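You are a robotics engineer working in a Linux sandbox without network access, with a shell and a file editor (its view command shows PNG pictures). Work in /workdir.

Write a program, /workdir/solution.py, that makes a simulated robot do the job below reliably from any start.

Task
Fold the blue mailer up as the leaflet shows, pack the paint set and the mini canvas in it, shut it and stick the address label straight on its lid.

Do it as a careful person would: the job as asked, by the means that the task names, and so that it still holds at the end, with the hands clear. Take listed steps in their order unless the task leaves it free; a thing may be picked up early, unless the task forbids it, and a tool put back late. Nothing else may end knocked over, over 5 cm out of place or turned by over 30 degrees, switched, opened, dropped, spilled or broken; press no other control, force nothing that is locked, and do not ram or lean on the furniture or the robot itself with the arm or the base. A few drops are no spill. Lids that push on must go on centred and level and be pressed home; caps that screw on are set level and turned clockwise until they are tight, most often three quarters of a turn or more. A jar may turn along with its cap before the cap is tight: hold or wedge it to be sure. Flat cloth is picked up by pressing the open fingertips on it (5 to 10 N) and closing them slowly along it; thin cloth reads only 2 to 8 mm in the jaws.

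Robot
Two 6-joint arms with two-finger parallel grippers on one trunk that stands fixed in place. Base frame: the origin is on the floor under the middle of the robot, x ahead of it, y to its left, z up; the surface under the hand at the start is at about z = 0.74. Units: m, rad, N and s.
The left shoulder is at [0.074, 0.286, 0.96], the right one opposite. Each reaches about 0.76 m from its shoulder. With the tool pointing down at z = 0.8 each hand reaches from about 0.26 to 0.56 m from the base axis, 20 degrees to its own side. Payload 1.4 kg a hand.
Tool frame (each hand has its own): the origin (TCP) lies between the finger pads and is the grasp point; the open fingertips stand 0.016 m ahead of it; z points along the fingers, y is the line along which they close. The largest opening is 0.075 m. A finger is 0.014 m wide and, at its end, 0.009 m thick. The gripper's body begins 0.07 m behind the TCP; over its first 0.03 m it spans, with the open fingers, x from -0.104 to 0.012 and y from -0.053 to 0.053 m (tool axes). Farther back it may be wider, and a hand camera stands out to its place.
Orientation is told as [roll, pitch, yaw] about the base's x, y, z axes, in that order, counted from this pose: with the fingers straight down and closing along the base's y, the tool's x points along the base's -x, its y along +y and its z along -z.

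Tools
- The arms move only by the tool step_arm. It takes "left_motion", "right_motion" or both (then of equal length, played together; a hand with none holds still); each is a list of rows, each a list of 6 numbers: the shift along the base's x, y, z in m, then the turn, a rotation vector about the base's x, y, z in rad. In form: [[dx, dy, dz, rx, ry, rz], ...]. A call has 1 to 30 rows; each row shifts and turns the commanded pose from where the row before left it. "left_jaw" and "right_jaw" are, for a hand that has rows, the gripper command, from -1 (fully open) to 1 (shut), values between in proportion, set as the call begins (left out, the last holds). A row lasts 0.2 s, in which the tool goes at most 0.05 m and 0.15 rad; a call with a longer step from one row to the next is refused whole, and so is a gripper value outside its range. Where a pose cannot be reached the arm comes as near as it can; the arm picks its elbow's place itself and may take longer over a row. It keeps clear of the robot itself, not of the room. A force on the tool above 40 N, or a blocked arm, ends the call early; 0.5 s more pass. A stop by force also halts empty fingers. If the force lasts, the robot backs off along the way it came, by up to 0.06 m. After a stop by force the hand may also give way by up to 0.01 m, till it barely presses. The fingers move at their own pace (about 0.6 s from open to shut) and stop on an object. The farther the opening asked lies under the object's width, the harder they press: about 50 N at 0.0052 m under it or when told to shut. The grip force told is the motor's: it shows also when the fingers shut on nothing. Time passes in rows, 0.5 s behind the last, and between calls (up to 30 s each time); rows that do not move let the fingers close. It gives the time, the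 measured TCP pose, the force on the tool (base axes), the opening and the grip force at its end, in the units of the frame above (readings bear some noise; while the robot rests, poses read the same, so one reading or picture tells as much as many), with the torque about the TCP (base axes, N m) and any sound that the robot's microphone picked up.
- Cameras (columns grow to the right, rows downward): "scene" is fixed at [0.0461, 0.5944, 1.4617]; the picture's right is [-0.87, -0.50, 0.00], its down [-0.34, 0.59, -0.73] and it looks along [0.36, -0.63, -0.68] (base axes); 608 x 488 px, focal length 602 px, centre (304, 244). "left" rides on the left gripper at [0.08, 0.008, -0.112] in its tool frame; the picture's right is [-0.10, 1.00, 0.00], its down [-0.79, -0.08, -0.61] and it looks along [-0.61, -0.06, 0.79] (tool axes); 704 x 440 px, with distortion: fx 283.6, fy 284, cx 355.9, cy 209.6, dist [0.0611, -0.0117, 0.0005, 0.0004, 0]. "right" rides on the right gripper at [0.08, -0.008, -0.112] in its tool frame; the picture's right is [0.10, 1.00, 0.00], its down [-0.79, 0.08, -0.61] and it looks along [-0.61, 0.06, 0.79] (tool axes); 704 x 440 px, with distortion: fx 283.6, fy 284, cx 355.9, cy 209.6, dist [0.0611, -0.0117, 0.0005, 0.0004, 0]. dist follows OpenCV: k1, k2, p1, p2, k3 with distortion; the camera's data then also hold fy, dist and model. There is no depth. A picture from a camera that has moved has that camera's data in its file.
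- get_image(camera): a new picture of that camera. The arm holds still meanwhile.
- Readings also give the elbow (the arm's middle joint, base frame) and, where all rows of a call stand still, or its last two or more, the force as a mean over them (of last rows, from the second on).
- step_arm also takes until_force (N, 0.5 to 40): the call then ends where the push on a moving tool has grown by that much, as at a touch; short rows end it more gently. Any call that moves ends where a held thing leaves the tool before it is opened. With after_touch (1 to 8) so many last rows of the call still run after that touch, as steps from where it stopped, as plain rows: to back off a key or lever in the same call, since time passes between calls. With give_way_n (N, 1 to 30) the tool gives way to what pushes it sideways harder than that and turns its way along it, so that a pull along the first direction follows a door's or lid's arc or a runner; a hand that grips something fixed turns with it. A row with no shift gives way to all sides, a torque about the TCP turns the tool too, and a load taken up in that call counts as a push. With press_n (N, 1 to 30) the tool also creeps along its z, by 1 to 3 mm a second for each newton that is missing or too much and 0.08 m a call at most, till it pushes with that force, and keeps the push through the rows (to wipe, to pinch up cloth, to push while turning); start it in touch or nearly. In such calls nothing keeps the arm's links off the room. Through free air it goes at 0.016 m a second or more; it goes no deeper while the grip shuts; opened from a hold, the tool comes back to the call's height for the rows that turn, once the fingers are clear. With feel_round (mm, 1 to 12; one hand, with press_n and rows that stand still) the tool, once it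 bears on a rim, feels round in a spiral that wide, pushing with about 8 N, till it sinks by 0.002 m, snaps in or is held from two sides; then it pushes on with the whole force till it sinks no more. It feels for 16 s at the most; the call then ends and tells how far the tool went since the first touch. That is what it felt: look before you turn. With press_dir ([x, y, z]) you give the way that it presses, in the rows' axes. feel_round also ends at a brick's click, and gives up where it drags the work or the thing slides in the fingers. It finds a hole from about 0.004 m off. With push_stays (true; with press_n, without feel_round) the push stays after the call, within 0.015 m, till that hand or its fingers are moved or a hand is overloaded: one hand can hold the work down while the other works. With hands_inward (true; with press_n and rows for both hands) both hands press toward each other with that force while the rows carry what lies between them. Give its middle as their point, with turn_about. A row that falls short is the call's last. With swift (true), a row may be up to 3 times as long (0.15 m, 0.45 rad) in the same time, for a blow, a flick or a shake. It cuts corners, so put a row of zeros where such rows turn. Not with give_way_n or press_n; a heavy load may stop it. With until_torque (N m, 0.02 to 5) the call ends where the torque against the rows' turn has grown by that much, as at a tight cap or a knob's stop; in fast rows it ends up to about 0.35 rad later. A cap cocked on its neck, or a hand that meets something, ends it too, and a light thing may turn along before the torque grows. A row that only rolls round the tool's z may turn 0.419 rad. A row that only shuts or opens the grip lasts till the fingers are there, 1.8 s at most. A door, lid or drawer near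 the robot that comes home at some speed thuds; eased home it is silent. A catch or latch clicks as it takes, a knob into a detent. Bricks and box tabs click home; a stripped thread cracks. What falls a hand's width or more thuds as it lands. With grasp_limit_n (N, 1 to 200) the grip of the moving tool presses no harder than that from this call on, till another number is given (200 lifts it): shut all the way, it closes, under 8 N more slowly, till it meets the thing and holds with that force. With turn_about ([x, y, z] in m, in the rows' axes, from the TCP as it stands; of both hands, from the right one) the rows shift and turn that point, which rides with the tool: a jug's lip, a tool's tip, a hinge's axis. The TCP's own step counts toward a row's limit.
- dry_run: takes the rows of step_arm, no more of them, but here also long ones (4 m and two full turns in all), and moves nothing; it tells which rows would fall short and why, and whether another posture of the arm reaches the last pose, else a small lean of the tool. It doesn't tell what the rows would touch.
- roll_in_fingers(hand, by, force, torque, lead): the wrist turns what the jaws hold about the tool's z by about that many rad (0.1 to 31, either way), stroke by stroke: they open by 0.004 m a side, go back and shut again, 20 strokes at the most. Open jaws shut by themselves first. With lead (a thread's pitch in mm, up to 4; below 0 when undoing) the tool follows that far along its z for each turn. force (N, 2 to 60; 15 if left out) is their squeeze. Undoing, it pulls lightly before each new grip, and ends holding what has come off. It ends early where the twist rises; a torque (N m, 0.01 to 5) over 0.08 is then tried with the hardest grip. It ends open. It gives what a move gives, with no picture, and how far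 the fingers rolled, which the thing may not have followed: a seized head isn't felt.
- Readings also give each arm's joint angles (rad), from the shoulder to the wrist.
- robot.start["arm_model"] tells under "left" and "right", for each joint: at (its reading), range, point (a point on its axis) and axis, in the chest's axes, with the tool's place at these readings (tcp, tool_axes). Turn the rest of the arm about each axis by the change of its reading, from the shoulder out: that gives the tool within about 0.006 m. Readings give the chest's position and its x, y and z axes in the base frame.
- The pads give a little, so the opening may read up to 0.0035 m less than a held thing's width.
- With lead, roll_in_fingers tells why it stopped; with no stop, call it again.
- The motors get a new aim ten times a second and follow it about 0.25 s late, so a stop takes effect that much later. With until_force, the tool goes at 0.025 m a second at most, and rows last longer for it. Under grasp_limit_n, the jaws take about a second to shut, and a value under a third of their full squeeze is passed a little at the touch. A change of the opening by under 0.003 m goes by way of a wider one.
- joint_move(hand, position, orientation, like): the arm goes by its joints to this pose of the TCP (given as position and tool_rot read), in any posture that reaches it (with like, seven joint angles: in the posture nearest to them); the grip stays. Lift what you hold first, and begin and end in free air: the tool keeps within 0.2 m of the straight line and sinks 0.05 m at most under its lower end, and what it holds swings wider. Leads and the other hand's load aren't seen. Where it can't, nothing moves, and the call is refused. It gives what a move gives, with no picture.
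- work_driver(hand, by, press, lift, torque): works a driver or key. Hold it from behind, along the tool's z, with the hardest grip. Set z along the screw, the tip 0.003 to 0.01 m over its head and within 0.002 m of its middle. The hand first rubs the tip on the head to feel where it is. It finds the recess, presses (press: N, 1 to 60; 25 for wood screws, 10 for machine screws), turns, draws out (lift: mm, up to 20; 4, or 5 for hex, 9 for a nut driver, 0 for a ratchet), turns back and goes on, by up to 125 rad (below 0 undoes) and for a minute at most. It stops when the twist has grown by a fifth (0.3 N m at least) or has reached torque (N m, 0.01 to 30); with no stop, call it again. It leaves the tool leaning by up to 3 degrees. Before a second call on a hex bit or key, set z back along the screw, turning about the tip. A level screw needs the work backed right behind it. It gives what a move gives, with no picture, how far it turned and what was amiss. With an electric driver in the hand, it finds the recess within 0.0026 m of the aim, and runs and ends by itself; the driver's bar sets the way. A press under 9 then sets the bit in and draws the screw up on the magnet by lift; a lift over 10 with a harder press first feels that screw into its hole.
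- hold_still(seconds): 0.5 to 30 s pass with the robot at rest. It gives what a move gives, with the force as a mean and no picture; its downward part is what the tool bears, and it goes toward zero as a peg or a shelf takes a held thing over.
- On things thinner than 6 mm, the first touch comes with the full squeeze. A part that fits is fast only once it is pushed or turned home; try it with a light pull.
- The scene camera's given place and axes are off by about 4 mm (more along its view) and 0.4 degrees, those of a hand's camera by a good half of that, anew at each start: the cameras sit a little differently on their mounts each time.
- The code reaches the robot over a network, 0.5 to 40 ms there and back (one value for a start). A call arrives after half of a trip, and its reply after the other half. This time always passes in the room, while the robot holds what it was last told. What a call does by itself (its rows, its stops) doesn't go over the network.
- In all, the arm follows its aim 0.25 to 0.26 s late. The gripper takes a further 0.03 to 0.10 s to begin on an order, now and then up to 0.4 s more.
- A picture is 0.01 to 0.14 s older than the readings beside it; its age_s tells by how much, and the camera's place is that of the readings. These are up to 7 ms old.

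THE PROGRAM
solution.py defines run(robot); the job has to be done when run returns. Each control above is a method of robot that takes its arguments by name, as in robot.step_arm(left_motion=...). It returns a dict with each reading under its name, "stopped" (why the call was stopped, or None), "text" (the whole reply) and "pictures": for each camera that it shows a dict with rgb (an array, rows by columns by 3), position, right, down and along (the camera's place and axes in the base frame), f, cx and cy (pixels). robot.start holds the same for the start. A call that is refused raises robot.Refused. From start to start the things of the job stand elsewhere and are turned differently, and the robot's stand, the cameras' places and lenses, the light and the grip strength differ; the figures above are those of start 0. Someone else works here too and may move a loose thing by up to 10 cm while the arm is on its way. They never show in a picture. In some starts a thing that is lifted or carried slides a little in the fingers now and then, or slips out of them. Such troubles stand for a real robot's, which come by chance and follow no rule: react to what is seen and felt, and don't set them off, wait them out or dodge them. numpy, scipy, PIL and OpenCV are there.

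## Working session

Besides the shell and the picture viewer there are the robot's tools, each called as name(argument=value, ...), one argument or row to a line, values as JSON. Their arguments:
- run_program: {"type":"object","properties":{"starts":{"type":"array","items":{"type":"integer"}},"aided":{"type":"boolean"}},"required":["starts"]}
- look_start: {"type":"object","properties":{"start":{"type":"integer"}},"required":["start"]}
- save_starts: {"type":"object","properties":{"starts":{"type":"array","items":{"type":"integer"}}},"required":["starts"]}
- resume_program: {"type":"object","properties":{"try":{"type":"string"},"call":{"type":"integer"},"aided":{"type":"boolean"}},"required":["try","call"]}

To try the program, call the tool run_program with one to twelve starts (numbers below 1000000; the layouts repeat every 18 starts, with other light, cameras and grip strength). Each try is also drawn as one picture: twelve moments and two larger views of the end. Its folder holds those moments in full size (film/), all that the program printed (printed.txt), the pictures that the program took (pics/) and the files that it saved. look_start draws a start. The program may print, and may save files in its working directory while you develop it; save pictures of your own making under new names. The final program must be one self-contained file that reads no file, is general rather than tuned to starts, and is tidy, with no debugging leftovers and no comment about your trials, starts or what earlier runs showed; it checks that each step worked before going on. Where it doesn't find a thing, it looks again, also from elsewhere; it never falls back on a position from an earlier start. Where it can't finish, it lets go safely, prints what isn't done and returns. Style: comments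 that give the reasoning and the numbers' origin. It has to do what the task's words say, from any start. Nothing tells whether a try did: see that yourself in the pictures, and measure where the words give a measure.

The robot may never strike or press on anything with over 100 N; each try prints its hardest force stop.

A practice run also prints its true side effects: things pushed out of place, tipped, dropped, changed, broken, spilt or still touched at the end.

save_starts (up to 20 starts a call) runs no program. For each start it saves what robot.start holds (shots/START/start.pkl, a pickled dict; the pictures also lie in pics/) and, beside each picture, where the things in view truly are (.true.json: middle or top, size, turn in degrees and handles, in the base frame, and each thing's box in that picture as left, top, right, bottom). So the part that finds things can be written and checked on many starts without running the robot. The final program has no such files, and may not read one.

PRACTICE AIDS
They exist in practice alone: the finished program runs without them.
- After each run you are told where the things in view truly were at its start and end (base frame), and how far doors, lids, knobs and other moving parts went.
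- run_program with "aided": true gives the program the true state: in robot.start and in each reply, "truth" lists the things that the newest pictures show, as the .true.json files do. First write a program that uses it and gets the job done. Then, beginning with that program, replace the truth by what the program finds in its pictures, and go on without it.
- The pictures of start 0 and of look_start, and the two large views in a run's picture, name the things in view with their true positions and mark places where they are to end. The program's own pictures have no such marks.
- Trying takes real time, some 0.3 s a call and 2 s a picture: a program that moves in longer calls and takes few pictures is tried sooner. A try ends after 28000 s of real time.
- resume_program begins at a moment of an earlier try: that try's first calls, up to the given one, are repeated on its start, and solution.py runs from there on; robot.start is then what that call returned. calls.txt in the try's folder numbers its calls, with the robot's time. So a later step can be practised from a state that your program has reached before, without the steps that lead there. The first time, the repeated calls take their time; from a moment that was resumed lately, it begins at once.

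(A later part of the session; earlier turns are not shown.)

```bash
cd /workdir && cat src/fold.py
```

```text
def straddle(crease, inner, lean, width, flip):
    """The hand with its jaws across a crease: the inner pad's tip at (outward, up), leaning inward by lean degrees."""
    R = rot(-math.radians(lean) * EY)
    return crease @ tool(np.array([inner[0], 0, inner[1]]) + R[:, 0] * width / 2, -R[:, 2], flip * R[:, 0])


def standing(crease, at, lean, width, flip, above=0.0):
    """The same with the inner finger standing on the card; as it leans it rolls onto its tip's far corner."""
    turn, thick = math.radians(lean), 0.0076
    inner = (at - thick * (1 - math.cos(turn)), CARD / 2 + above + thick * max(0, math.sin(turn)))
    return straddle(crease, inner, lean, width, flip)


APPROACH = np.array([pose([0, 0, -d]) for d in (0.008, 0.02, 0.04, 0.06)])
SLANTS = [(0, 0)] + list(itertools.product(range(0, 360, 30), (12, 24, 35)))


def floor_holds(m, states, spots, slants=SLANTS, facings=range(0, 360, 45), graze=0.0):
    """Ways to hold the mailer down with shut fingertips, clear of the panels in all these states."""
    keys = list(itertools.product(spots, slants, facings))
    return clear_holds(m, states, keys, [m.touching(*spot, m.leaning(*slant, facing), 1) for spot, slant, facing in keys], 0.1, graze)


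def wall_holds(m, states, side, places, slants, facings=range(0, 360, 45)):
    """The same on top of a locked side wall."""
    keys = list(itertools.product(places, slants, facings))
    return clear_holds(m, states, keys, [standing_on(m.at("floor", side * 85, v, HEIGHT), m.leaning(*slant, facing))
                                         for v, slant, facing in keys], 0.04)


def rim_holds(m, states, places):
    """The same on the outer edge of either side wall, clear of the lid as it comes down between them."""
    keys = [((side, v), (90 - side * (90 + turn), lean), facing) for side, v, turn, lean, facing
            in itertools.product((1, -1), places, (-35, 0, 35), (15, 28), range(0, 360, 45))]
    return clear_holds(m, states, keys, [with_tip(m.at("floor", side * 89, v, HEIGHT), m.leaning(*slant, facing))
                                         for (side, v), slant, facing in keys], 0.05, 0.002)


def standing_on(point, axes):
    """The tool pose with the lowest part of the shut fingertips on a point."""
    corners = (FINGER_EDGES[:4] - TIP * EZ) @ axes.T
    weights = np.exp(-corners[:, 2] / 0.001)
    return with_tip(point - np.r_[weights @ corners[:, :2] / weights.sum(), corners[:, 2].min()], axes)


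def clear_holds(m, states, keys, poses, approach, graze=0.0):
    poses = np.array(poses)
    above = poses @ pose([0, 0, -approach])
    gap = np.min([state.gap(placed(poses, upper(SHUT_HAND, 0.012))) + graze for state in states]
                 + [m.gap(placed(poses @ pose([0, 0, -d]), SHUT_HAND)) for d in np.linspace(0.3, 1, 3) * approach], 0)
    return [Way([A, T], SHUT_HAND, key, key[1][1] * 1e-4 + max(0, 0.009 - g), presses=True)
            for A, T, key, g in zip(above, poses, keys, gap) if g > 0.005]


class Crease(Step):
    """Folds a flap of the flat blank with one hand.

    One finger holds the card down at the crease, the other takes the flap's cut edge by friction, and the hand
    rocks. Each stroke leaves the flap steeper, until the edge slides up the pad and the jaws shut on the flap.
    """
    ROCK = 42   # less gains too little a stroke against the card's spring-back

    def __init__(self, flap, length, places, goal=None, upright=85, dwell=10, enough=57):
        self.flap, self.length, self.places, self.goal, self.enough = flap, length / 1000, places, goal, enough
        self.upright, self.dwell = upright, dwell
        self.name = f"crease the {flap if isinstance(flap, str) else flap[0]} flap"
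        self.end = ("inner", flap[1]) if flap[0] == "top" else flap

    def done(self, m, tries):
        return m.slope(self.end) > (self.upright - 4 * max(0, tries - 1) if self.goal else self.enough)

    def states(self, m):
        return [m, m.folded({self.flap: 90})]

    def ways(self, m):
        ways = []
        for along, flip in itertools.product(self.places, (1, -1)):
            C = m.crease(self.flap, along)
            poses = [standing(C, -0.01, 0, 0.075, flip, 0.075), standing(C, -0.004, 0, 0.075, flip),
                     standing(C, -0.004, self.ROCK, 0.075, flip), standing(C, -0.004, self.ROCK, 0, flip),
                     standing(C, -0.004, 0, 0, flip)]
            if self.goal:
                poses += [standing(C, -0.048, 47, 0.05, flip), standing(C, -self.length, 0, 0.075, flip)]
            balls = [placed(T, upper(OPEN_HAND if k < 3 else SHUT_HAND, 0.03)) for k, T in enumerate(poses)]
            if m.gap(np.vstack(balls), [self.flap, self.end]) > 0.006:
                ways.append(Way(poses, OPEN_HAND, (along, flip)))
        self.support = [1000 * apply(m.crease(self.flap, along), [out, 0, 0])[:2]
                        for along in self.places for out in (-0.015, 0.02)]
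        return ways

    def run(self, bench, arm, way, *_):
        station, idle = bench.mailer.T, 0
        # On the flat card the outer finger must reach down to the table, 3 mm under the inner one.
        dip = -3.5
        bench.travel(arm, station @ way.poses[0], 0.075)
        while (rest := bench.mailer.slope(self.end)) <= self.enough:
            before = bench.mailer.crease(self.flap, way.how[0])
            self.stroke(bench, arm, *way.how, dip if rest < 8 else 0)
            bench.look(arm)
            if bench.mailer.slope(self.end) < rest + 3:
                idle += 1
                # If the card has slid, the inner finger didn't hold it; if not, the outer one passed over its edge.
                dip += 2.5 if (inv(before) @ bench.mailer.crease(self.flap, way.how[0]))[0, 3] < -0.005 else -2
            if idle > 2 or np.linalg.norm((bench.mailer.T - station)[:3, 3]) > 0.035:
                raise Trouble("a flap doesn't stay up")
        for _ in range(3 if self.goal else 0):
            self.fold_over(bench, arm, *way.how)
            bench.look(arm)
            if self.done(bench.mailer, 0) or np.linalg.norm((bench.mailer.T - station)[:3, 3]) > 0.035:
                break
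        if not self.goal:
            bench.rig.move({arm: shifted(arm.aim, 0.075 * EZ)}, speed=0.15)

    def stroke(self, bench, arm, along, flip, lean):
        rig, rest = bench.rig, bench.mailer.slope(self.end)
        C = Mailer(bench.mailer.T).crease(self.flap, along)

        def aim(lean, width, force=0, above=0.0, at=-0.004, rise=0.0):
            T = standing(C, at, lean, width, flip, above) @ pose([0, 0, -rise])
            return arm.loaded(T, -force * EZ, apply(C, [at - 0.004, 0, CARD / 2]) if lean >= 0 else None)

        def rise(width):
            """A stiff flap's edge may stick on the pad as the jaws close, so the hand rises with it."""
            height = math.sqrt(max(0, self.length ** 2 - width ** 2)) - self.length * math.sin(math.radians(rest))
            return max(0, height) if steep and self.end == self.flap else 0

        def rock(width, force, rise=0.0):
            rig.move({arm: [aim(lean, width - 0.00012 * lean * (width > 0.01), force, rise=rise)
                            for lean in np.linspace(0, self.ROCK, 6)]}, speed=0.06, again=1)

        # Under 33 degrees, the friction angle of pad and card, the edge can't slide up the pad.
        steep = rest > 34
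        width = self.length * math.cos(math.radians(rest)) + 0.004
        wide = min(0.075, width + 0.012)
        at = -0.004 - (wide - width) / 2
        rig.move({arm: aim(lean, wide, 0, 0.008, at)}, speed=0.15, jaws={arm: wide})
        rig.settle(arm)
        rig.move({arm: [aim(lean, wide, 0, -0.002, at), aim(lean, wide, 14, 0, at)]}, speed=0.08)
        for _ in range(6):
            ask, before = min(width, arm.opening) - 0.012, arm.opening
            middle = (width + ask) / 2 if steep else width
            rig.play({arm: [aim(lean, middle, 14 if steep else 16, rise=rise(middle))] * 2}, {arm: ask},
                     again=2, grasp_limit_n=16 if steep else 11)
            width = min(width + 0.004, arm.opening)
            if width < 0.7 * self.length or (arm.opening > before - 0.003 and arm.squeeze > 7):
                break
        if width < 0.7 * self.length and rest > 15:
            for width in np.linspace(width, 0, 4)[1:]:
                rig.play({arm: [aim(0, max(width, CARD), 10, at=-0.004 if width else -0.002, rise=rise(width))] * 2},
                         {arm: width}, again=2, grasp_limit_n=25)
            high = max(0, rise(0) - 0.004)
            rock(CARD, 10 if high else 14, high)
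            rig.move({arm: [aim(20, CARD, 8, rise=high), aim(0, CARD, 2, rise=high)]}, speed=0.1)
            rig.play({arm: [aim(0, 0.075, 0, high + above, -0.0375) for above in (0.002, 0.008, 0.008)]}, {arm: 0.075})
        elif width < 0.7 * self.length:
            rig.move({arm: [aim(0, width, 0, 0.008)] * 3}, jaws={arm: 0.075})
        else:
            rock(width, 19)
            rig.play({arm: [aim(self.ROCK, (arm.opening + 0.075) / 2, 10)] + [aim(self.ROCK, 0.075, 5)] * 2},
                     {arm: 0.075})
            rig.move({arm: [aim(self.ROCK, 0.075, 0, 0.004), aim(self.ROCK / 2, 0.075, 0, 0.006),
                            aim(0, 0.075, 0, 0.008)]}, speed=0.1)

    def fold_over(self, bench, arm, along, flip):
        """The inner finger holds the card down farther in, and the outer one pushes the flap over toward it."""
        rig, C = bench.rig, bench.mailer.crease(self.flap, along)
        rest = math.radians(bench.mailer.angles[self.flap])
        # The steeper the flap stands already, the farther in the jaws reach, and the longer their lever may be.
        at = -min(self.length + 0.003, 0.07 - self.length * math.cos(rest))
        hinge, lever = np.array([at - 0.0076, CARD / 2]), 0.7 * self.length + 0.75 * max(0, -at - 0.05)
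        span = np.ptp(PANELS[self.flap][3] @ np.abs(PANELS[self.flap][2][1::-1]))

        def push(angle):
            """The outer fingertip on the flap; the inner one keeps pressing with 11 N besides."""
            turn = math.radians(angle)
            normal = np.array([-math.sin(turn), math.cos(turn)])
            chord = lever * np.array([math.cos(turn), math.sin(turn)]) - CARD / 2 * normal - hinge
            width = np.linalg.norm(chord) - 0.0076
            T = standing(C, at, math.degrees(math.atan2(chord[1], chord[0])), width, flip)
            down = max(0, -normal[1]) * crease_moment(span, angle) / lever
            force = max(17, 11 + down)
            x, z = hinge + chord * down / force
            rig.move({arm: arm.loaded(T, -force * EZ, apply(C, [x, 0, z]))}, speed=0.08, jaws={arm: width},
                     again=2, grasp_limit_n=40)

        above = standing(C, at, 0, 0.075, flip, 0.075)
        if arm.aim[2, 3] > above[2, 3] - 0.02:
            rig.move({arm: above}, speed=0.1, jaws={arm: 0.075})
        rig.move({arm: [standing(C, at, 0, 0.075, flip, 0.008), standing(C, at, 0, 0.075, flip, -0.002),
                        arm.loaded(standing(C, at, 0, 0.075, flip), -14 * EZ)]}, speed=0.08, jaws={arm: 0.075})
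        for angle in np.arange(self.goal, 90, -12)[::-1]:
            push(angle)
        rig.wait(self.dwell if at < -self.length + 0.004 else 4)
        for angle in (self.goal - 20, 120, 100):
            push(angle)
        rig.move({arm: standing(C, at, 5, 0.075, flip, 0.005)}, speed=0.1, jaws={arm: 0.075})
        rig.move({arm: above}, speed=0.15)


class BackWall(Step):
    """Lifts the lid by its flap, takes hold of the lid itself and pushes the back wall over with it."""
    name = "fold the back wall"
    support = [(0, 0), (0, 49), (0, -30)]
    LIFT = [(0, 90), (20, 68), (40, 46), (60, 24), (80, 0)]                # back wall, tuck flap
    PUSH = np.array([(38, 6), (55, -7), (70, -22), (92, -44), (120, -75), (138, -98), (150, -96), (180, -100)])   # back wall, lid
    PINCH, GRIP = 215, 182   # mm on the blank
    FREE, GOAL = 134, 169   # from the first on, pressing straight down will do, and the other hand makes way

    def done(self, m, tries):
        return m.angles["back"] > 62

    def pushed(self, m, angle):
        return m.folded({"back": angle, "lid": np.interp(angle, *self.PUSH.T), "tuck": 0})

    def states(self, m):
        return [m.folded({"back": b, "lid": 0, "tuck": t}) for b, t in self.LIFT] + [
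            self.pushed(m, 110), self.pushed(m, self.FREE + 6), m.folded({"back": 76, "lid": -48, "tuck": 15})]

    def duties(self, m):
        # Only a slot is left between the two walls, so the fingers stand with their thin way across it.
        slants = [(math.degrees(math.atan2(v, u)), math.hypot(u, v)) for u in (-20, -10, 0, 10, 20) for v in (0, -4)]
        spots = [("floor", u, v) for u in (-45, -25, 0, 25, 45) for v in (-13, -18)]
        return [floor_holds(m, self.states(m), spots, slants, (0, 180), 0.003)]

    def ways(self, m):
        ways = []
        for u, flip, tilt in itertools.product((-25, 25), (1, -1), (0, -20, 20)):
            first = m.grasping("tuck", u, self.PINCH, flip, tilt)
            lift = [m.folded({"back": b, "lid": 0, "tuck": t}).grasping("tuck", u, self.PINCH, flip, tilt) for b, t in self.LIFT]
            push = [self.on_lid(m, b, u, flip, tilt) for b in (38, 110, 140, self.GOAL)]
            last = self.released(m, u, flip, tilt)
            poses = [shifted(first, -0.06 * first[:3, 2]), first] + lift + push + [shifted(last, -0.09 * last[:3, 2])]
            if self.pushed(m, 110).gap(placed(push[1], AJAR_HAND), ["lid", "tuck"]) > 0.004:
                ways.append(Way(poses, AJAR_HAND, (u, flip, tilt), abs(tilt) * 1e-4, shared=[slice(-2)]))
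        return ways

    def released(self, m, u, flip, tilt):
        return m.folded({"back": 93, "lid": -50}).grasping("lid", u, self.GRIP, flip, tilt)

    def on_lid(self, m, angle, u, flip, tilt):
        return self.pushed(m, angle).grasping("lid", u, self.GRIP, flip, tilt)

    def run(self, bench, arm, way, holder, hold):
        rig, m = bench.rig, bench.mailer
        u, *how = way.how
        wall, depth = 0.0592, self.GRIP / 1000 - 0.1082

        def on_flap(back, tuck):
            return m.folded({"back": back, "lid": 0, "tuck": tuck}).grasping("tuck", u, self.PINCH, *how)

        def tips():
            return apply(inv(m.crease("back")), tip_of(arm.now()))[[0, 2]]

        def wall_angle():
            bend = math.acos(np.clip((tips() @ tips() - wall ** 2 - depth ** 2) / (2 * wall * depth), -1, 1))
            return math.degrees(math.atan2(*tips()[::-1]) + math.atan2(depth * math.sin(bend), wall + depth * math.cos(bend)))

        def sunk(angle):
            """The wall's angle by the fingertips' height alone; the lid gives by 6 degrees between the pads."""
            slope = math.radians(self.pushed(m, angle).slope("lid") - 6)
            return 180 - math.degrees(math.asin(np.clip((tips()[1] - depth * math.sin(slope)) / wall, 0, 1)))

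        def aim(angle, straight_down=False):
            """With the load that the two creases put on the hand, and a push that keeps the floor from tipping."""
< truncated lines 267-285 >
...      rig.move({arm: [aim(a) for a in (55, 70, 85, 100, 112, angle)]}, speed=0.06)
        for _ in range(4):
            if wall_angle() < self.FREE - 2:
                angle = min(angle + 0.9 * (self.FREE - wall_angle()), 145)
                rig.move({arm: [aim(angle)] * 2}, speed=0.06)
        rig.move({arm: aim(self.FREE + 2, straight_down=True)}, speed=0.06)
        bench.let_go(holder)
        bench.mailer = self.pushed(m, self.FREE + 4)
        bench.park(holder)
        angle = self.GOAL - 6
        rig.move({arm: [aim(a, straight_down=True) for a in np.linspace(self.FREE + 8, angle, 3)]}, speed=0.06)
        for _ in range(4):
            if sunk(angle) < self.GOAL - 2 and arm.force[2] < 28:
                angle = min(angle + self.GOAL - sunk(angle), angle + 8, 180)
                rig.move({arm: [aim(angle, straight_down=True)] * 2}, speed=0.06)
        rig.wait(12)
        debug_look(bench, arm, "back", angle, wall_angle(), sunk(angle))
        rig.move({arm: [self.on_lid(m, angle, u, *how) for angle in (150, 130, 110)] + [self.released(m, u, *how)]}, speed=0.08)
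        rig.grip({arm: 0.02})
        rig.move({arm: shifted(arm.aim, -0.09 * arm.aim[:3, 2])}, speed=0.15)
        bench.mailer = m.folded({"back": 90, "lid": -55, "tuck": 30})
        bench.look(arm)


def side_holds(m, states, side, firm=False):
    """Holds at the far end from the side that is being worked on. Only those on the floor keep it from tipping."""
    far = lambda turn: 90 + side * (90 + turn)
    slants = [(0, 0)] + [(far(turn), lean) for turn in (-50, 0, 50) for lean in (14, 26)]
    if m.angles["outer", -side] < 8 and not firm:
        return floor_holds(m, states, [(("outer", -side), -side * 118, 0)], slants)
    if m.locked(-side) and not firm:
        return wall_holds(m, states, -side, (-15, 15), slants)
    return floor_holds(m, states, [("floor", -side * u, v) for u in (28, 43) for v in (-20, -5, 15)],
                       [(far(turn), lean) for turn in (-20, 0, 20, 40) for lean in (18, 27)],
                       [far(turn) for turn in range(-60, 61, 20)])


class Ear(Step):
    """Pinches an ear from above and turns it round its upright crease, so that its wall bears no load."""
    OUT, UP, GOAL, LET_GO = 35, 31, 146, 106   # mm from the ear's crease and from its wall's; degrees

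    def __init__(self, wall, side):
        self.wall, self.ear, self.side, self.name = wall, (wall + " ear", side), side, f"turn a {wall} ear in"
        self.upward, self.opposite = (EY, "front ear") if wall == "back" else (-EY, "back ear")

    def done(self, m, tries):
        return m.angles[self.ear] > 62

    def pinching(self, m, angle, flip, tilt):
        # An ear that is turned in would strike the floor if its wall leaned inward.
        F = m.folded({self.ear: angle, self.wall: np.interp(angle, (0, 40), (m.angles[self.wall], 90.5))}).frame(self.ear)
        tip = apply(F, (self.side * (85 + self.OUT) * EX + (49 + self.UP) * self.upward + 1.5 * EZ) / 1000)
        lean = math.radians(tilt)
        return tool(tip, -F[:3, :3] @ (math.cos(lean) * self.upward + math.sin(lean) * self.side * EX), flip * F[:3, 2])

    def duties(self, m):
        return [side_holds(m, [m], self.side)]

    def ways(self, m):
        ways, rest = [], m.angles[self.ear]
        for ahead, flip, tilt in itertools.product((0, 20, 40), (1, -1), (0, -7, -14, 8, 18)):
            # The open jaws may start ahead of the ear, which saves the wrist some of its turn.
            first, width = rest + ahead, 0.022 + 0.07 * math.tan(math.radians(ahead))
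            poses = np.array([self.pinching(m, angle, flip, tilt) for angle in np.linspace(first, self.GOAL, 17)])
            last = self.pinching(m, self.LET_GO, flip, tilt)
            gap = min(m.gap(placed(poses[0] @ np.r_[[np.eye(4)], APPROACH], hand_shape(min(width, 0.075))), [self.ear]).min(),
                      m.gap(placed(poses, SHUT_HAND), [self.ear, (self.opposite, self.side)]).min() + 0.004)
            if gap > 0.003 and width < 0.085:
                poses = [poses[0] @ pose([0, 0, -0.05]), *poses[::4], last @ pose([0, 0, -0.05])]
                ways.append(Way(poses, AJAR_HAND, (first, width, flip, tilt),
                                max(0, 0.008 - gap) + 1e-4 * abs(tilt) + 5e-5 * ahead))
        return ways

    def run(self, bench, arm, way, holder, hold):
        rig, m = bench.rig, bench.mailer
        first, width, *how = way.how
        bench.press(holder, hold, 14)
        bench.travel(arm, m.T @ way.poses[0], width)
        rig.move({arm: m.T @ way.poses[1]}, speed=0.1)
        rig.grip({arm: 0}, grasp_limit_n=200)
        if not 0.001 < arm.opening < 0.006:
            raise Trouble("the jaws missed the ear")
        twist = crease_moment(0.054, self.GOAL) * m.crease(self.ear)[:3, 1]
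        rig.move({arm: [self.pinching(m, angle, *how) for angle in np.linspace(first, self.GOAL - 15, 6)]
                  + [arm.loaded(self.pinching(m, self.GOAL, *how), np.zeros(3), torque=-twist)]}, speed=0.08)
        rig.wait(8)
        rig.move({arm: [self.pinching(m, angle, *how) for angle in np.linspace(self.GOAL, self.LET_GO, 4)]}, speed=0.08)
        rig.grip({arm: 0.014})
        rig.move({arm: m.T @ way.poses[-1]}, speed=0.15)
        bench.let_go(holder)
        bench.look(arm)


def with_side(m, side, outer, slope):
    """The mailer with an outer wall at one angle and the inner wall at another slope."""
    # The two creases beside the narrow strip on top share the bend.
    top = (slope - outer) / 2
    return m.folded({("outer", side): outer, ("top", side): top, ("inner", side): slope - outer - top})


class RollOver(Step):
    """The jaws lift an outer wall by its inner one; then one finger tips that over, and the jaws shut on both."""
    name = "roll a side wall over"
    LIFT = [(20, 84), (40, 93), (59, 102)]   # outer wall, slope of the inner wall
    # The same, with the wrist's lean outward and how far down the inner wall its finger is.
    CLOSE = [(45, 152, 45, 40), (62, 155, 45, 40), (80, 165, 40, 40), (90, 185, 28, 36), (90, 202, 22, 24), (90, 217, 16, 15)]
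    HOME = [(90, 235, 10, 14), (90, 255, 0, 24, 0.0174), (90, 270, 0, 30), (90, 270, 0, 42)]

    def __init__(self, side):
        self.side, self.outer, self.inner, self.clicks = side, ("outer", side), ("inner", side), 0

    def done(self, m, tries):
        # Tabs that have missed their slots can stand on the floor and look just the same.
        return m.locked(self.side) and (self.clicks > 0 or tries > 2)

    def raised(self, m):
        return m if m.angles[self.outer] > 18 else m.folded({self.outer: 28})

    def states(self, m):
        return [m, m.folded({self.outer: 86}), with_side(m, self.side, 90, 180)]

    def duties(self, m):
        return [side_holds(m, self.states(m), self.side, firm=self.raised(m) is not m), self.presses(m)]

    def presses(self, m):
        """Fingertips on the upper edge of the inner wall. Leaning outward, they would stand on the outer wall instead."""
        m, inward = with_side(m, self.side, 90, 270), 90 + 90 * self.side
        keys = [(v, (inward + turn * self.side * np.sign(-v), lean), facing) for v, turn, lean, facing
                in itertools.product((-36, -22, 22, 36), (0, 40, 80), (18, 32), range(0, 360, 45))]
        poses = [with_tip(m.at("floor", self.side * 82, v, HEIGHT + 1.5 + 0.11 * slant[1] * abs(math.sin(math.radians(slant[0])))),
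                          m.leaning(*slant, facing)) for v, slant, facing in keys]
        return clear_holds(m, [m], keys, poses, 0.035, 0.003)

    def axes(self, m, flip, tilt, lean):
        """Out from the wall, up along the fingers, and the tool's axes."""
        out, _, up = (m.crease(self.outer)[:3, :3] @ rot(math.radians(lean) * EY)).T
        return out, up, tool(0 * EZ, -rot(math.radians(tilt) * out) @ up, flip * out)[:3, :3]

    def lifting(self, m, v, flip, tilt):
        """With the inner wall pinched: where it stands, on its way up, and where it will stay."""
        rest = (m.angles[self.outer], m.slope(self.inner))
        return [with_tip(with_side(m, self.side, outer, slope).at(self.inner, self.side * 186, v),
                         self.axes(m, flip, tilt, 90 - slope)[2])
                for outer, slope in [rest] + self.LIFT + [(30, 28 + rest[1] - rest[0])]]

    def jaws(self, m, v, flip, tilt, outer, slope, lean, reach, width=None):
        """The hand's pose and opening with one finger so far down the inner wall and the other at the outer wall."""
        s, (out, up, axes) = self.side, self.axes(m, flip, tilt, lean)
        m = with_side(m, s, outer, slope)
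        face = m.way(self.inner, 0, 0, -1)
        tip = m.at(self.inner, s * (154.1 + reach), v, 0) + 0.0076 * max(0, out @ face) * face
        if width is None:
            wall = np.array([m.at(self.outer, s * u, v, 0) - tip for u in np.linspace(100, 148.8, 25)])
            width = (wall @ out)[wall @ up >= min(0, (wall @ up).max())].max()
        return with_tip(tip + out * width / 2, axes), width

    def stroke(self, m, *how):
        """From clear of the walls as they stand to where the inner one hangs over the ears."""
        outer, slope = m.angles[self.outer], m.slope(self.inner)
        lean = np.interp(slope, (170, 215), (45, 16))
        keys = [(outer, slope - 22, lean, 36)] + [(outer + 4, s, lean, 40) for s in (135, 150) if s > slope]
        width = min(0.075, self.jaws(m, *how, *keys[-1])[1] + 0.009)
        keys = [(*key, width) for key in keys] + [key for key in self.CLOSE[:-1] if key[0] > outer + 8 and key[1] > slope]
        return [self.jaws(m, *how, *key) for key in keys + self.CLOSE[-1:]]

    def ways(self, m):
        ways = []
        own = [(part, self.side) for part in ("outer", "top", "inner", "front ear", "back ear")]
        for how in itertools.product((-26, -16, -8, 8, 16, 26), (1, -1), (0, -7, 7, -16, 16, -25, 25)):
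            stroke = [self.jaws(m, *how, *key) for key in self.HOME]
            if not m.locked(self.side):
                stroke = self.stroke(self.raised(m), *how) + stroke[:1] + stroke[2:]
            poses = [T for T, _ in stroke]
            gap = min(m.gap(placed(T, hand_shape(width)), own) for T, width in stroke)
            if self.raised(m) is not m:
                poses = self.lifting(m, *how)[::3] + poses
            if gap > 0.003:
                poses = [poses[0] @ pose([0, 0, -0.045])] + poses + [poses[-1] @ pose([0, 0, -0.062])]
                ways.append(Way(poses, hand_shape(0.045), how, max(0, 0.008 - gap) + 1e-4 * abs(how[2]),
                                shared=[slice(-4), slice(-3, -1)]))
        return ways

    def run(self, bench, arm, way, holder, hold, press):
        rig, m, clicks = bench.rig, bench.mailer, bench.rig.clicks
        try:
            if m.locked(self.side):
                bench.park(holder)
                bench.travel(arm, m.T @ way.poses[0], 0.03)
            else:
                bench.press(holder, hold, 20)
                if self.raised(m) is not m:
                    self.lift(bench, arm, way)
                self.roll(bench, arm, way.how, holder)
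            self.lock(bench, arm, way, holder, press)
        finally:
            self.clicks += rig.clicks - clicks

    def lift(self, bench, arm, way):
        rig = bench.rig
        first, *lift, last = self.lifting(bench.mailer, *way.how)
        bench.travel(arm, bench.mailer.T @ way.poses[0], 0.032)
        rig.move({arm: first}, speed=0.1)
        rig.grip({arm: 0}, grasp_limit_n=200)
        rig.move({arm: lift}, speed=0.06)
        rig.wait(4)
        if arm.opening < 0.001:
            raise Trouble("the jaws lost the side wall")
        rig.move({arm: last}, speed=0.08)
        rig.grip({arm: 0.026})
        rig.move({arm: last @ pose([0, 0, -0.045])}, speed=0.12)
        bench.mailer = self.raised(bench.mailer)
        bench.look(arm)
        if self.raised(bench.mailer) is not bench.mailer:
            raise Trouble("a side wall doesn't stay up")

    def roll(self, bench, arm, how, holder):
        rig, m = bench.rig, bench.mailer
        stroke = self.stroke(m, *how)
        bench.travel(arm, stroke[0][0] @ pose([0, 0, -0.02]), stroke[0][1])
        for T, width in stroke[:-1]:
            rig.move({arm: T}, speed=0.08, jaws={arm: width}, grasp_limit_n=50)
        bench.let_go(holder)
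        bench.mailer = with_side(m, self.side, 90, 200)
        bench.park(holder)
        for T, width in (stroke[-1], self.jaws(m, *how, *self.HOME[0])):
            rig.move({arm: T}, speed=0.05, jaws={arm: width})

    def lock(self, bench, arm, way, presser, press):
        """The jaws hold both walls flat together, the tabs over their slots, and the other hand pushes them in."""
        rig, clicks = bench.rig, bench.rig.clicks
        rig.move({arm: [self.jaws(bench.mailer, *way.how, *key)[0] for key in self.HOME[1:3]]}, speed=0.04)
        clamp = self.jaws(bench.mailer.own(), *way.how, *self.HOME[2])[0]
        for slack in (0.0089, 0.0094, 0.0084):
            # On their way the tabs scrape over the floor, and may stick there.
            for _ in range(4):
                rig.play({arm: [arm.aim] * 4}, {arm: 0.0052}, again=1, grasp_limit_n=50)
                debug_side(bench, arm, self.side, 'clamp')
                if arm.opening < 0.0102:
                    break
                rig.grip({arm: 0.016})
            bench.mailer = with_side(bench.mailer, self.side, 90, 270).moved(arm.now() @ inv(clamp))
            if presser.retreat:
                rig.move({presser: presser.loaded(presser.retreat[0], -26 * EZ)}, speed=0.04, again=1)
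            else:
                bench.press(presser, press, 22, first=False)
            debug_side(bench, arm, self.side, 'press')
            # A hard grip keeps the walls from sliding past each other, so it is eased to their 9 mm.
            rig.grip({arm: slack})
            debug_side(bench, arm, self.side, 'ease')
            if rig.clicks == clicks:
                rig.move({arm: shifted(arm.aim, -0.004 * EZ)}, speed=0.02, again=1)
                debug_side(bench, arm, self.side, 'drag')
            if rig.clicks > clicks:
                break
            rig.move({presser: presser.retreat[0]}, speed=0.04)
            rig.grip({arm: 0.015})
        m, locked = bench.mailer, rig.clicks > clicks or self.clicks > 0
        rig.grip({arm: 0.022})
        rig.wait(2)
        debug_side(bench, arm, self.side, 'open')
        bench.let_go(presser)
        bench.park(presser)
        # Walls that have not locked spring apart and outward, and would cling to the fingers.
        aside = 0 if locked else 0.008 * m.way("floor", self.side, 0, 0)
        rig.move({arm: shifted(arm.aim, aside + 0 * EZ)}, jaws={arm: 0.03 if locked else 0.075})
        rig.move({arm: shifted(m.T @ way.poses[-1], aside + 0 * EZ)}, speed=0.1)
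        bench.look(arm)
```

```bash
cd /workdir && cat src/bench.py src/arm.py
```

```text
class Bench:
    """The robot with what it knows of the table and the mailer."""

    def __init__(self, rig):
        self.rig, self.arms = rig, list(rig.arms.values())
        self.room, self.mailer = Room.unseen(), Mailer(np.eye(4))
        self.things = *self.goods, self.label = loose_things()

    def survey(self):
        blank, views = calibrate(self)
        self.mailer, self.rig.scene = Mailer(blank), views[0].T
        for thing in self.things:
            if thing.find(views) < 0.35:
                raise Trouble(f"the {thing.name} isn't to be seen")
        self.room = Room.mapped(views, blank, [thing.box() for thing in self.things])
        self.note_things()

    def note_things(self, without=None):
        self.room.set_things([thing.box() for thing in self.things if thing is not without and not thing.packed])

    def other(self, arm):
        return self.rig.right if arm is self.rig.left else self.rig.left

    def clear(self, arm, poses, shape):
        """The clearance of each pose from the room, the robot and the mailer."""
        balls = arm.kin.shape(np.array(poses), shape)
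        other = self.other(arm)
        beside = other.kin.shape(other.aim, hand_shape(other.opening))
        return np.min([self.room.gap(balls), self.mailer.gap(balls), [gap_between(b, beside) for b in balls]], 0)

    def travel(self, arm, target, width=None):
        """To a pose through free air: by the joints, lifted and drawn back as far as it takes."""
        kin, shape = arm.kin, np.vstack([hand_shape(max(arm.opening, width or 0)), arm.load])
        command, end = arm.solve(target)
        if kin.margin(end) < 0:
            raise Trouble(f"the {arm.hand} hand can't reach {np.round(target[:3, 3], 3)}")
        start = kin.posture(arm.command)
        start = arm.q if np.isnan(start).any() else start
        share = np.linspace(0, 1, 21)
        joints = start + share[:, None] * (end - start)
        direct = [kin.forward(q)[0] for q in joints]
        corrections = np.array([between(arm.aim @ inv(direct[0]), target @ inv(command), s) for s in share])
        bulge = np.minimum(1, 5 * np.minimum(share, 1 - share))
        best = (-np.inf, None)
        for up, back, out in DETOURS:
            bent = kin.posture(np.array([shifted(T, b * np.array([-back, arm.side * out, up]))
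                                         for b, T in zip(bulge, direct)]))
            if np.isnan(bent).any():
                continue
            bent = np.clip(bent, np.minimum(joints, kin.range[:, 0] + 0.06), np.maximum(joints, kin.range[:, 1] - 0.06))
            path = np.array([kin.forward(q)[0] for q in bent])
            gaps = self.clear(arm, corrections @ path, shape)
            spare = (gaps - np.minimum(0.02, np.interp(share, [0, 0.2, 0.8, 1], [gaps[0], 0.02, 0.02, gaps[-1]]))).min()
            if spare > best[0] + 0.002 and bent[1:-1, 2].min() > 0.5:
                best = (spare, path)
            if best[0] > -0.002:
                break
        if best[0] < -0.018:
            raise Trouble(f"the {arm.hand} hand finds no free way")
        rows = [arm.correction(kin.posture(T)) @ T for T in thinned(best[1], 0.25)[:-1]]
        self.rig.play({arm: rows + [target]}, None if width is None else {arm: width})
        self.rig.settle(arm)

    def park(self, *arms):
        for arm in arms or self.arms:
            if np.linalg.norm(arm.aim - parked(arm)) > 0.01:
                self.travel(arm, parked(arm))

    def slide(self, arm, way, stations):
        """Takes hold of the mailer and slides it through some stations."""
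        rig, start, width = self.rig, stations[0], way.how[1]
        above, grasp = way.poses
        self.park(self.other(arm))
        self.travel(arm, start @ above, width)
        rig.move({arm: start @ grasp}, speed=0.1)
        if way.presses:
            rig.move({arm: arm.loaded(start @ grasp, -8 * EZ)}, speed=0.05)
            rig.play({arm: [arm.loaded(T, -8 * EZ) for T in thinned([S @ grasp for S in stations], 0.08)]})
            self.mailer = self.mailer.moved(arm.now() @ inv(grasp))
        else:
            rig.grip({arm: 0}, grasp_limit_n=30)
            if 0.001 < arm.opening < 0.013:
                rig.play({arm: thinned([shifted(S @ grasp, 0.006 * EZ) for S in stations] + [stations[-1] @ grasp], 0.12)})
                self.mailer = self.mailer.moved(stations[-1])
            rig.grip({arm: width})
        rig.move({arm: self.mailer.T @ above}, speed=0.15)

    def arrange(self, steps):
        """Slides the mailer, if need be, to where one of some steps can be done; gives that step and its plan."""
        for attempt in range(8):
            choices = [Choice(step, self) for step in steps]
            here, step = max(((c.best(0), c.step) for c in choices), key=lambda o: o[0][0])
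            if here[0] > (GOOD if attempt == 0 else 0.009):
                return step, here[1:]
            routes = Routes(self)
            reached = np.flatnonzero(np.isfinite(routes.cost))
            # A sample of the stations will do; it is densest near by.
            odds = np.random.default_rng(attempt).random(len(reached)) * (routes.cost[reached] + 20)
            reached = reached[np.argsort(np.where(reached == routes.first, 0, odds))[:2500]]
            for choice in choices:
                choice.weigh(routes.stations[reached])
            # A station counts by the steps that it serves well, less the trouble of getting there.
            worth = lambda value: np.where(value > TIGHT, np.minimum(value / (1.5 * GOOD), 1) ** 2, 0)
            total = lambda worths: worths.max(0) + 0.25 * worths.sum(0)
            hope = total(np.array([worth(c.value) for c in choices])) - routes.cost[reached] / 300
            best = (-np.inf, None, None)
            for k in np.argsort(-hope)[:400]:
                if hope[k] < best[0] + 0.03:
                    break
                values = np.array([c.best(k)[0] for c in choices])
                score = total(worth(values)) - routes.cost[reached[k]] / 300
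                if values.max() > TIGHT and score > best[0]:
                    best = (score, reached[k], values)
            if best[1] is None:
                if self.make_room(0.25):
                    continue
                raise Trouble("there is no room to " + steps[0].name)
            if best[1] == routes.first:
                return step, here[1:]
            debug('station', routes.stations[best[1]][:2, 3], round(math.degrees(yaw_of(routes.stations[best[1]]))), best[2] * 1000, routes.cost[best[1]])
            (arm, way), stations, _ = routes.first_stroke(best[1])
            try:
                self.slide(arm, way, stations)
            except Trouble as trouble:
                debug('!!', trouble)
                self.withdraw(arm)
            self.look(arm)
        raise Trouble("the mailer can't be brought into place to " + steps[0].name)

    def do(self, steps):
        """Does some steps in the order that their places suggest, each until the mailer shows that it has worked."""
        tries = dict.fromkeys(steps, 0)
        while steps := [step for step in steps if not step.done(self.mailer, tries[step])]:
            step = max(steps, key=tries.get)
            if tries[step] >= 5:
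                raise Trouble("it didn't work to " + step.name)
            step, (arm, way, holder, *holds) = self.arrange(steps)
            debug('--', step.name, arm.hand, way.how, *[hold.how for hold in holds])
            tries[step] += 1
            step.failures += ((arm, way.how, self.mailer.T),)
            try:
                if not holds:
                    self.park(holder)
                step.run(self, arm, way, holder, *holds)
            except Trouble as trouble:
                debug('!!', trouble)
                self.withdraw(arm, holder)
                self.look(arm)

    def grasps_on(self, thing):
        """For each arm and tilt of the hand with which a thing can be picked up: the clearance and the grasp."""
        self.note_things(without=thing)
        found = {}
        # The jaws square a thing up that lies a little askew between them.
        for arm, tilt, flip, skew in itertools.product(self.arms, (0, -12, 12, -24, 24, -36, 36), (1, -1), (0, -0.25, 0.25)):
            G = thing.T @ pose(axes=rot(skew * EZ)) @ thing.grasp(flip, tilt)
            way = Way([shifted(G, 0.075 * EZ), G], hand_shape(2 * thing.half[1] + 0.02), None)
            gap = min(way.clearance(arm, np.eye(4)[None], self.room, True)[0],
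                      self.mailer.gap(placed(way.poses, upper(way.shape, 0.006))).min() + 0.004)
            gap = min(gap, 0.01) if skew else gap
            if gap > found.get((arm, tilt), (TIGHT,))[0]:
                found[arm, tilt] = (gap, G)
        self.note_things()
        return found

    def confirm(self, thing, arm):
        """Looks at a thing from close by before it is touched; gives the small change of its pose."""
        before = thing.T
        self.find_again(thing, arm)
        change = inv(before) @ thing.T
        change = change @ pose(axes=rot(np.pi * (change[0, 0] < 0) * EZ))
        if np.linalg.norm(change[:3, 3]) > 0.015 or abs(yaw_of(change)) > 0.15:
            raise Trouble(f"the {thing.name} has been moved")
        return before @ change @ inv(before)

    def carry(self, thing, arm, flip, tilt, goal, lift):
        """Picks a thing up and sets it down at goal, coming down from lift above it."""
        rig, width = self.rig, 2 * thing.half[1]
        _, G = self.grasps_on(thing).get((arm, tilt), (0, None))
        if G is None:
            raise Trouble(f"the {thing.name} can't be got at")
        self.travel(arm, shifted(G, 0.075 * EZ), min(0.075, width + 0.024))
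        G = self.confirm(thing, arm) @ G
        rig.move({arm: [shifted(G, 0.04 * EZ), G]}, speed=0.1)
        rig.play({arm: [arm.aim] * 5}, {arm: 0}, grasp_limit_n=30)
        held = lambda: abs(arm.opening - width + 0.001) < 0.004
        try:
            if held():
                rig.move({arm: shifted(G, 0.075 * EZ)}, speed=0.12)
            if held():
                arm.load = placed(inv(G) @ thing.T, np.pad(np.vstack([thing.outline, thing.outline / 2]), ((0, 0), (0, 2))))
                self.note_things(without=thing)
                G = goal @ thing.grasp(flip, tilt)
                self.travel(arm, shifted(G, lift * EZ))
            if held():
                rig.move({arm: [shifted(G, 0.015 * EZ)]}, speed=0.1)
                rig.move({arm: G}, speed=0.04)
            if not held():
                raise Trouble(f"the {thing.name} isn't in the hand")
            rig.grip({arm: width + 0.008})
            rig.move({arm: shifted(G, lift * EZ)}, speed=0.12)
            thing.T = goal
        finally:
            arm.load = arm.load[:0]
            self.find_again(thing, arm)

    def move_aside(self, thing):
        """Carries a thing that is in the way to the edge of where the hands reach."""
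        thing.moved_aside = True
        for _ in range(3):
            grasps = self.grasps_on(thing)
            self.note_things(without=thing)
            places = np.array([on_table(x, y, yaw) for x, y, yaw in itertools.product(
                np.arange(0.22, 0.56, 0.02), np.arange(-0.6, 0.6, 0.02), np.radians(np.arange(0, 180, 30)))])
            rim = np.pad(np.vstack([thing.outline * 1.3, thing.outline * [0, 1.8]]), ((0, 0), (0, 2)))
            spots = placed(places, rim)
            free = np.minimum(self.room.gap(spots, "card"), self.mailer.gap(spots) - 0.03)
            places = places[self.room.bears(spots) & (free > 0.02)]
            # The mailer is worked on midway between the shoulders.
            far = np.minimum(np.abs(places[:, 1, 3] + 0.05), 0.42) - 0.1 * np.linalg.norm(places[:, :2, 3] - thing.T[:2, 3], axis=1)
            best = (-np.inf,)
            for ((arm, tilt), (gap, _)), flip in itertools.product(grasps.items(), (1, -1)):
                G = thing.grasp(flip, tilt)
                gaps = Way([shifted(G, 0.075 * EZ), G], OPEN_HAND, None).clearance(arm, places, self.room, True)
                worth = np.where(gaps > GOOD, far + 5 * min(gap, GOOD) + np.minimum(gaps, 0.03) - 5e-4 * abs(tilt), -np.inf)
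                if len(worth) and worth.max() > best[0]:
                    best = (worth.max(), arm, flip, tilt, places[worth.argmax()])
            self.note_things()
            if len(best) == 1:
                return
            debug('aside', thing.name, thing.T[:2, 3], best[1].hand, best[2:4], best[4][:2, 3])
            try:
                self.park(self.other(best[1]))
                return self.carry(thing, *best[1:], 0.075)
            except Trouble as trouble:
                debug('!!', trouble)
                self.withdraw(best[1])

    def make_room(self, within):
        """Moves the thing aside that is nearest to the mailer, if any is within some distance."""
        gaps = {thing: self.mailer.gap(placed(thing.T, np.pad(along_outline(thing.outline, 0.01), ((0, 0), (0, 1)))))
                for thing in self.goods if not thing.moved_aside and not thing.packed}
        near = [thing for thing in sorted(gaps, key=gaps.get) if gaps[thing] < within]
        for thing in near[:1]:
            self.move_aside(thing)
        return bool(near)

    def withdraw(self, *arms):
        """Lets go and draws the hands back out the way their fingers point, as far as they can."""
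        for arm in arms:
            arm.retreat = None
        for arm in arms:
            with contextlib.suppress(Trouble):
                if arm.aim[2, 3] < TABLE + 0.2:
                    self.rig.move({arm: arm.now()}, speed=0.1)
        for arm in sorted(arms, key=lambda arm: arm.opening > 0.001):
            if arm.aim[2, 3] < TABLE + 0.2:
                with contextlib.suppress(Trouble):
                    if 0.001 < arm.opening < 0.03:
                        self.rig.grip({arm: 0.03})
                        self.rig.move({arm: arm.now()}, speed=0.1)
                options = [shifted(arm.aim, length * unit(up * EZ - arm.aim[:3, 2]))
                           for length in (0.11, 0.08, 0.05, 0.02) for up in (0, 0.4, 1, 10)]
                with contextlib.suppress(Trouble, StopIteration):
                    self.rig.move({arm: next(T for T in options if arm.room(T) > 0.002)}, speed=0.1)

    def press(self, arm, hold, force, first=True):
        """Holds the mailer down with shut fingertips; if this comes first, the other hand makes way."""
        above, T = self.mailer.T @ hold.poses
        other = self.other(arm)
        beside = other.kin.shape(other.aim, OPEN_HAND)
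        if first and min(gap_between(arm.kin.shape(P, SHUT_HAND), beside) for P in (above, T)) < 0.04:
            self.park(other)
        self.travel(arm, above, 0)
        self.rig.move({arm: shifted(T, -0.012 * T[:3, 2])}, speed=0.15)
        self.rig.move({arm: [shifted(T, -0.003 * EZ), arm.loaded(T, -force * EZ)]}, speed=0.06, again=1)
        arm.retreat = [T, above]

    def let_go(self, arm):
        way, arm.retreat = arm.retreat, None
        self.rig.move({arm: way}, speed=0.15)


# Ways round: how far up, back to the robot and out to the arm's own side; the shortest first.
DETOURS = sorted(itertools.product((0, 0.03, 0.06, 0.1, 0.15), (0, 0.04, 0.08, -0.04), (0, 0.06, 0.12)),
                 key=np.linalg.norm)


def thinned(poses, speed):
    """Rows at a steady speed along closely spaced poses."""
    length = np.cumsum([0] + [rows_between(A, B, speed) + 1e-6 for A, B in zip(poses, poses[1:])])
    places = np.interp(np.linspace(0, length[-1], math.ceil(length[-1]) + 1)[1:], length, np.arange(len(poses)))
    return [between(poses[min(int(s), len(poses) - 2)], poses[min(int(s), len(poses) - 2) + 1],
                    s - min(int(s), len(poses) - 2)) for s in places]


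class Trouble(Exception):
    """A step that didn't work."""


class Arm:
    """One arm: its readings, its command, and the calibration that turns readings into true poses."""
    # Calibration: joint offsets, sag per N m of weight, shift and tilt of the shoulder, camera mount.
    SPREAD = np.r_[np.radians([2, 2, 2, 3, 2, 2]), np.radians([0.001, 0.06, 0.1, 0.25, 0.25, 0.5]),
                   0.015, 0.008, 0.008, np.radians([0.3, 0.7]), [0.002] * 3, np.radians([0.25] * 3)]
    USUAL = np.r_[np.zeros(6), np.radians([0, 0.02, 0.03, 0.45, 0.4, 0.5]), np.zeros(11)]
    STIFFNESS = np.array([150, 250, 120, 20, 10, 12.0])   # N m a radian, from pressing on the table

    def __init__(self, start, hand):
        self.hand = hand
        self.side = 1 if hand == "left" else -1
        self.kin = Kinematics(start, hand)
        self.fix = self.USUAL.copy()
        self.command = read_pose(start, hand)
        self.read(start)
        self.mount = inv(self.reading) @ Camera(start["pictures"][hand]).T
        self.aim = self.now()
        self.load = np.zeros((0, 4))   # balls round what the hand carries, in tool axes
        self.retreat = None            # while it holds the mailer down: the way back
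        self.usual_weight = self.weight(self.kin.posture(pose([0.38, 0.1 * self.side, 0.78], DOWN)))[1]

    def read(self, reply):
        self.reading = read_pose(reply, self.hand)
        self.q = np.array(reply[self.hand + "_joint angles"])[Kinematics.JOINTS]
        self.opening = reply[self.hand + "_opening"]
        self.squeeze = reply[self.hand + "_gripper_force"]
        self.force = np.array(reply.get(self.hand + "_mean force", reply[self.hand + "_ft_force"]))

    def weight(self, q):
        """The tool's pose by the readings and the torque of the arm's own weight at each joint."""
        T, p, a = self.kin.forward(q)
        # Rough masses: their scale is absorbed by the fitted sag.
        masses = np.array([0, 1.4, 1.0, 0.45, 0.4, 0.7])
        centres = np.array([p[0], (p[1] + p[2]) / 2, (p[2] + p[3]) / 2, p[4], p[5], apply(T, [-0.04, 0, -0.09])])
        beyond = np.cumsum(masses[::-1])[::-1]
        moment = np.cumsum((masses[:, None] * centres)[::-1], 0)[::-1] - beyond[:, None] * p
        return T, 9.81 * (moment[:, 0] * a[:, 1] - moment[:, 1] * a[:, 0])

    def correction(self, q, fix=None, weight=None):
        """The true tool pose is this times the pose that is read at q."""
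        fix = self.fix if fix is None else fix
        T, torque = self.weight(q) if weight is None else weight
        bent = self.kin.forward(q + fix[:6] + fix[6:12] * torque)[0]
        shoulder = self.kin.points[0]
        tilt = rot([fix[15], fix[16], 0])
        return pose(shoulder - tilt @ shoulder + fix[12:15], tilt) @ bent @ inv(T)

    def lens(self, fix=None):
        fix = self.fix if fix is None else fix
        return self.mount @ pose(fix[17:20], rot(fix[20:23]))

    def now(self):
        return self.correction(self.q) @ self.reading

    def solve(self, target):
        """The command and the joint angles that give a true pose."""
        q = self.kin.posture(target)
        q = self.q if np.isnan(q).any() else q
        for _ in range(3):
            command = inv(self.correction(q)) @ target
            found = self.kin.posture(command)
            q = q if np.isnan(found).any() else found
        return command, found

    def loaded(self, T, force, at=None, torque=0):
        """Where to aim so that the hand stands at T while it pushes at a point (its tips) and twists so hard."""
        q = self.solve(T)[1]
        if np.isnan(q).any():
            return T
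        free, J = self.kin.jacobian(q)
        wrench = np.r_[force, cross((tip_of(T) if at is None else at) - T[:3, 3], force) + torque]
        bent = self.kin.forward(q + J.T @ wrench / self.STIFFNESS)[0]
        return pose(T[:3, 3] + bent[:3, 3] - free[:3, 3], bent[:3, :3] @ free[:3, :3].T @ T[:3, :3])

    def reach(self, T):
        """How far true poses are from the joints' ends, at 0.1 m for a radian; the sag is taken as in a usual pose."""
        offset = self.fix[:6] + self.fix[6:12] * self.usual_weight
        return 0.1 * self.kin.margin(self.kin.posture(pose(-self.fix[12:15]) @ T) - offset)

    def room(self, T, hand=SHUT_HAND):
        return np.minimum(self.reach(T), trunk_gap(self.kin.shape(T, hand)))


class Rig:
    """Both arms, moved along lists of true poses."""

    def __init__(self, robot):
        self.robot = robot
        self.arms = {h: Arm(robot.start, h) for h in HANDS}
        self.left, self.right = self.arms["left"], self.arms["right"]
        self.reply, self.clicks = robot.start, 0
        self.scene = Camera(robot.start["pictures"]["scene"]).T

    def take(self, reply):
        self.reply = reply
        self.clicks += "click" in reply["text"]
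        for arm in self.arms.values():
            arm.read(reply)
        return reply

    def play(self, paths, jaws=None, again=0, **options):
        """Each path is a list of true poses, one a row.

        The jolt of jaws that close under load can pass for an overload; the rows are taken up again so many times.
        """
        count = max(len(p) for p in paths.values())
        paths = {arm: list(path) + [path[-1]] * (count - len(path)) for arm, path in paths.items()}
        commands = {arm: [] for arm in paths}
        for arm, path in paths.items():
            for target in path:
                command, found = arm.solve(target)
                if arm.kin.margin(found) < -0.04:
                    raise Trouble(f"the {arm.hand} hand can't reach {np.round(target[:3, 3], 3)}")
                commands[arm].append(command)
        first = 0
        while first < count:
            last = min(first + 24, count)
            ahead = {arm: commands[arm][first:last] for arm in paths}
            # After a stop the first step may be a long one.
            lead = math.ceil(max(rows_between(arm.command, ahead[arm][0], 1) for arm in paths) / 1.05)
            arguments = {arm.hand + "_jaw": jaw(w) for arm, w in (jaws or {}).items()}
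            for arm in paths:
                poses = [between(arm.command, ahead[arm][0], k / lead) for k in range(lead)] or [arm.command]
                poses += ahead[arm]
                arguments[arm.hand + "_motion"] = [
                    np.r_[B[:3, 3] - A[:3, 3], rotvec(B[:3, :3] @ A[:3, :3].T)].tolist() for A, B in zip(poses, poses[1:])]
            try:
                reply = self.take(self.robot.step_arm(**arguments, **options))
            except self.robot.Refused as refusal:
                raise Trouble(str(refusal)) from None
            for arm in paths:
                arm.command, arm.aim = commands[arm][last - 1], paths[arm][last - 1]
            stop = reply["stopped"]
            if stop:
                pushes = self.after_stop(paths)
                if "left the tool" not in stop:
                    debug('  stop', again, stop[:75])
                    again -= 1
                    if again < 0 or max(np.linalg.norm(arm.force) for arm in paths) > 15:
                        raise Trouble(stop)
                if pushes:
                    self.play(pushes)
                last = first + max(0, int(re.search(r"row (\d+)", stop)[1]) - max(lead, 1))
            elif "out of reach" in reply["text"]:
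                for arm in paths:
                    self.anchor(arm)
                raise Trouble(next(line for line in reply["text"].splitlines() if "out of reach" in line))
            first = last

    def move(self, goals, speed=0.2, jaws=None, **options):
        """Straight through each hand's list of poses; both hands keep in step."""
        goals = {a: g if isinstance(g, list) else [g] for a, g in goals.items()}
        paths = {arm: [] for arm in goals}
        last = {arm: arm.aim for arm in goals}
        for k in range(max(len(g) for g in goals.values())):
            ends = {arm: g[min(k, len(g) - 1)] for arm, g in goals.items()}
            count = max(1, math.ceil(max(rows_between(last[arm], ends[arm], speed) for arm in goals)))
            for arm in goals:
                paths[arm] += [between(last[arm], ends[arm], (i + 1) / count) for i in range(count)]
            last = ends
        self.play(paths, jaws, **options)

    def grip(self, widths, **options):
        self.play({arm: [arm.aim] * 3 for arm in widths}, widths, **options)

    def wait(self, seconds):
        parts = math.ceil(seconds / 30)
        for _ in range(parts):
            if self.take(self.robot.hold_still(seconds=seconds / parts))["stopped"] and (pushes := self.after_stop(())):
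                self.play(pushes)

    def after_stop(self, moving):
        """A stop drops the commands of both hands. Gives the rows with which a holding hand takes its push up again."""
        pushes = {arm: [arm.aim] * 2 for arm in self.arms.values() if arm.retreat and arm not in moving}
        for arm in self.arms.values():
            self.anchor(arm)
        return pushes

    def anchor(self, arm):
        """Makes the command known again by sending the arm to where it is."""
        arm.command, arm.aim = arm.reading, arm.now()
        angles = Rotation.from_matrix(arm.command[:3, :3] @ DOWN).as_euler("xyz")
        with contextlib.suppress(self.robot.Refused):
            self.take(self.robot.joint_move(hand=arm.hand, position=arm.command[:3, 3].tolist(),
                                            orientation=angles.tolist(), like=np.insert(arm.q, 2, 0).tolist()))

    def settle(self, arm):
        """In free air the hand follows its command; if it hasn't, the robot has cut the command short unannounced."""
        if np.linalg.norm(arm.reading[:3, 3] - arm.command[:3, 3]) > 0.008:
            debug('settle', (arm.reading - arm.command)[:3, 3] * 1000)
            aim = arm.aim
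            self.anchor(arm)
            self.move({arm: aim}, speed=0.1)

    def insist(self, arm, T):
        """Under load the soft joints leave the fingertips short of T, so the aim is moved on by what is missing."""
        for _ in range(2):
            missing = tip_of(T) - tip_of(arm.now())
            if np.linalg.norm(missing) > 0.002:
                self.move({arm: shifted(arm.aim, np.clip(missing, -0.008, 0.008))}, speed=0.05)

    def look(self, name):
        """A picture with the calibrated pose of its camera."""
        camera = Camera(self.robot.get_image(camera=name)["pictures"][name])
        if name in self.arms:
            arm = self.arms[name]
            camera.arm, camera.q, camera.reading = arm, arm.q, arm.reading
            camera.T = arm.now() @ arm.lens()
        else:
            camera.T = self.scene
        for arm in self.arms.values():
            parts = [placed(arm.now(), part) for part in hand_parts(arm.opening)]
            for part in parts[:3] if arm is camera.arm else parts + [arm.kin.shape(arm.now(), SHUT_HAND)[-6:]]:
                camera.hide(part)
        return camera


def jaw(width):
    return float(np.clip(1 - 2 * width / 0.075, -1, 1))


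def rows_between(A, B, speed):
    """Rows from A to B; a row lasts 0.2 s and may hold 0.05 m and 0.15 rad."""
    shift = np.linalg.norm(B[:3, 3] - A[:3, 3])
    turn = np.linalg.norm(rotvec(B[:3, :3] @ A[:3, :3].T))
    return max(shift / min(0.2 * speed, 0.045), turn / min(0.135, 2 * speed))
```

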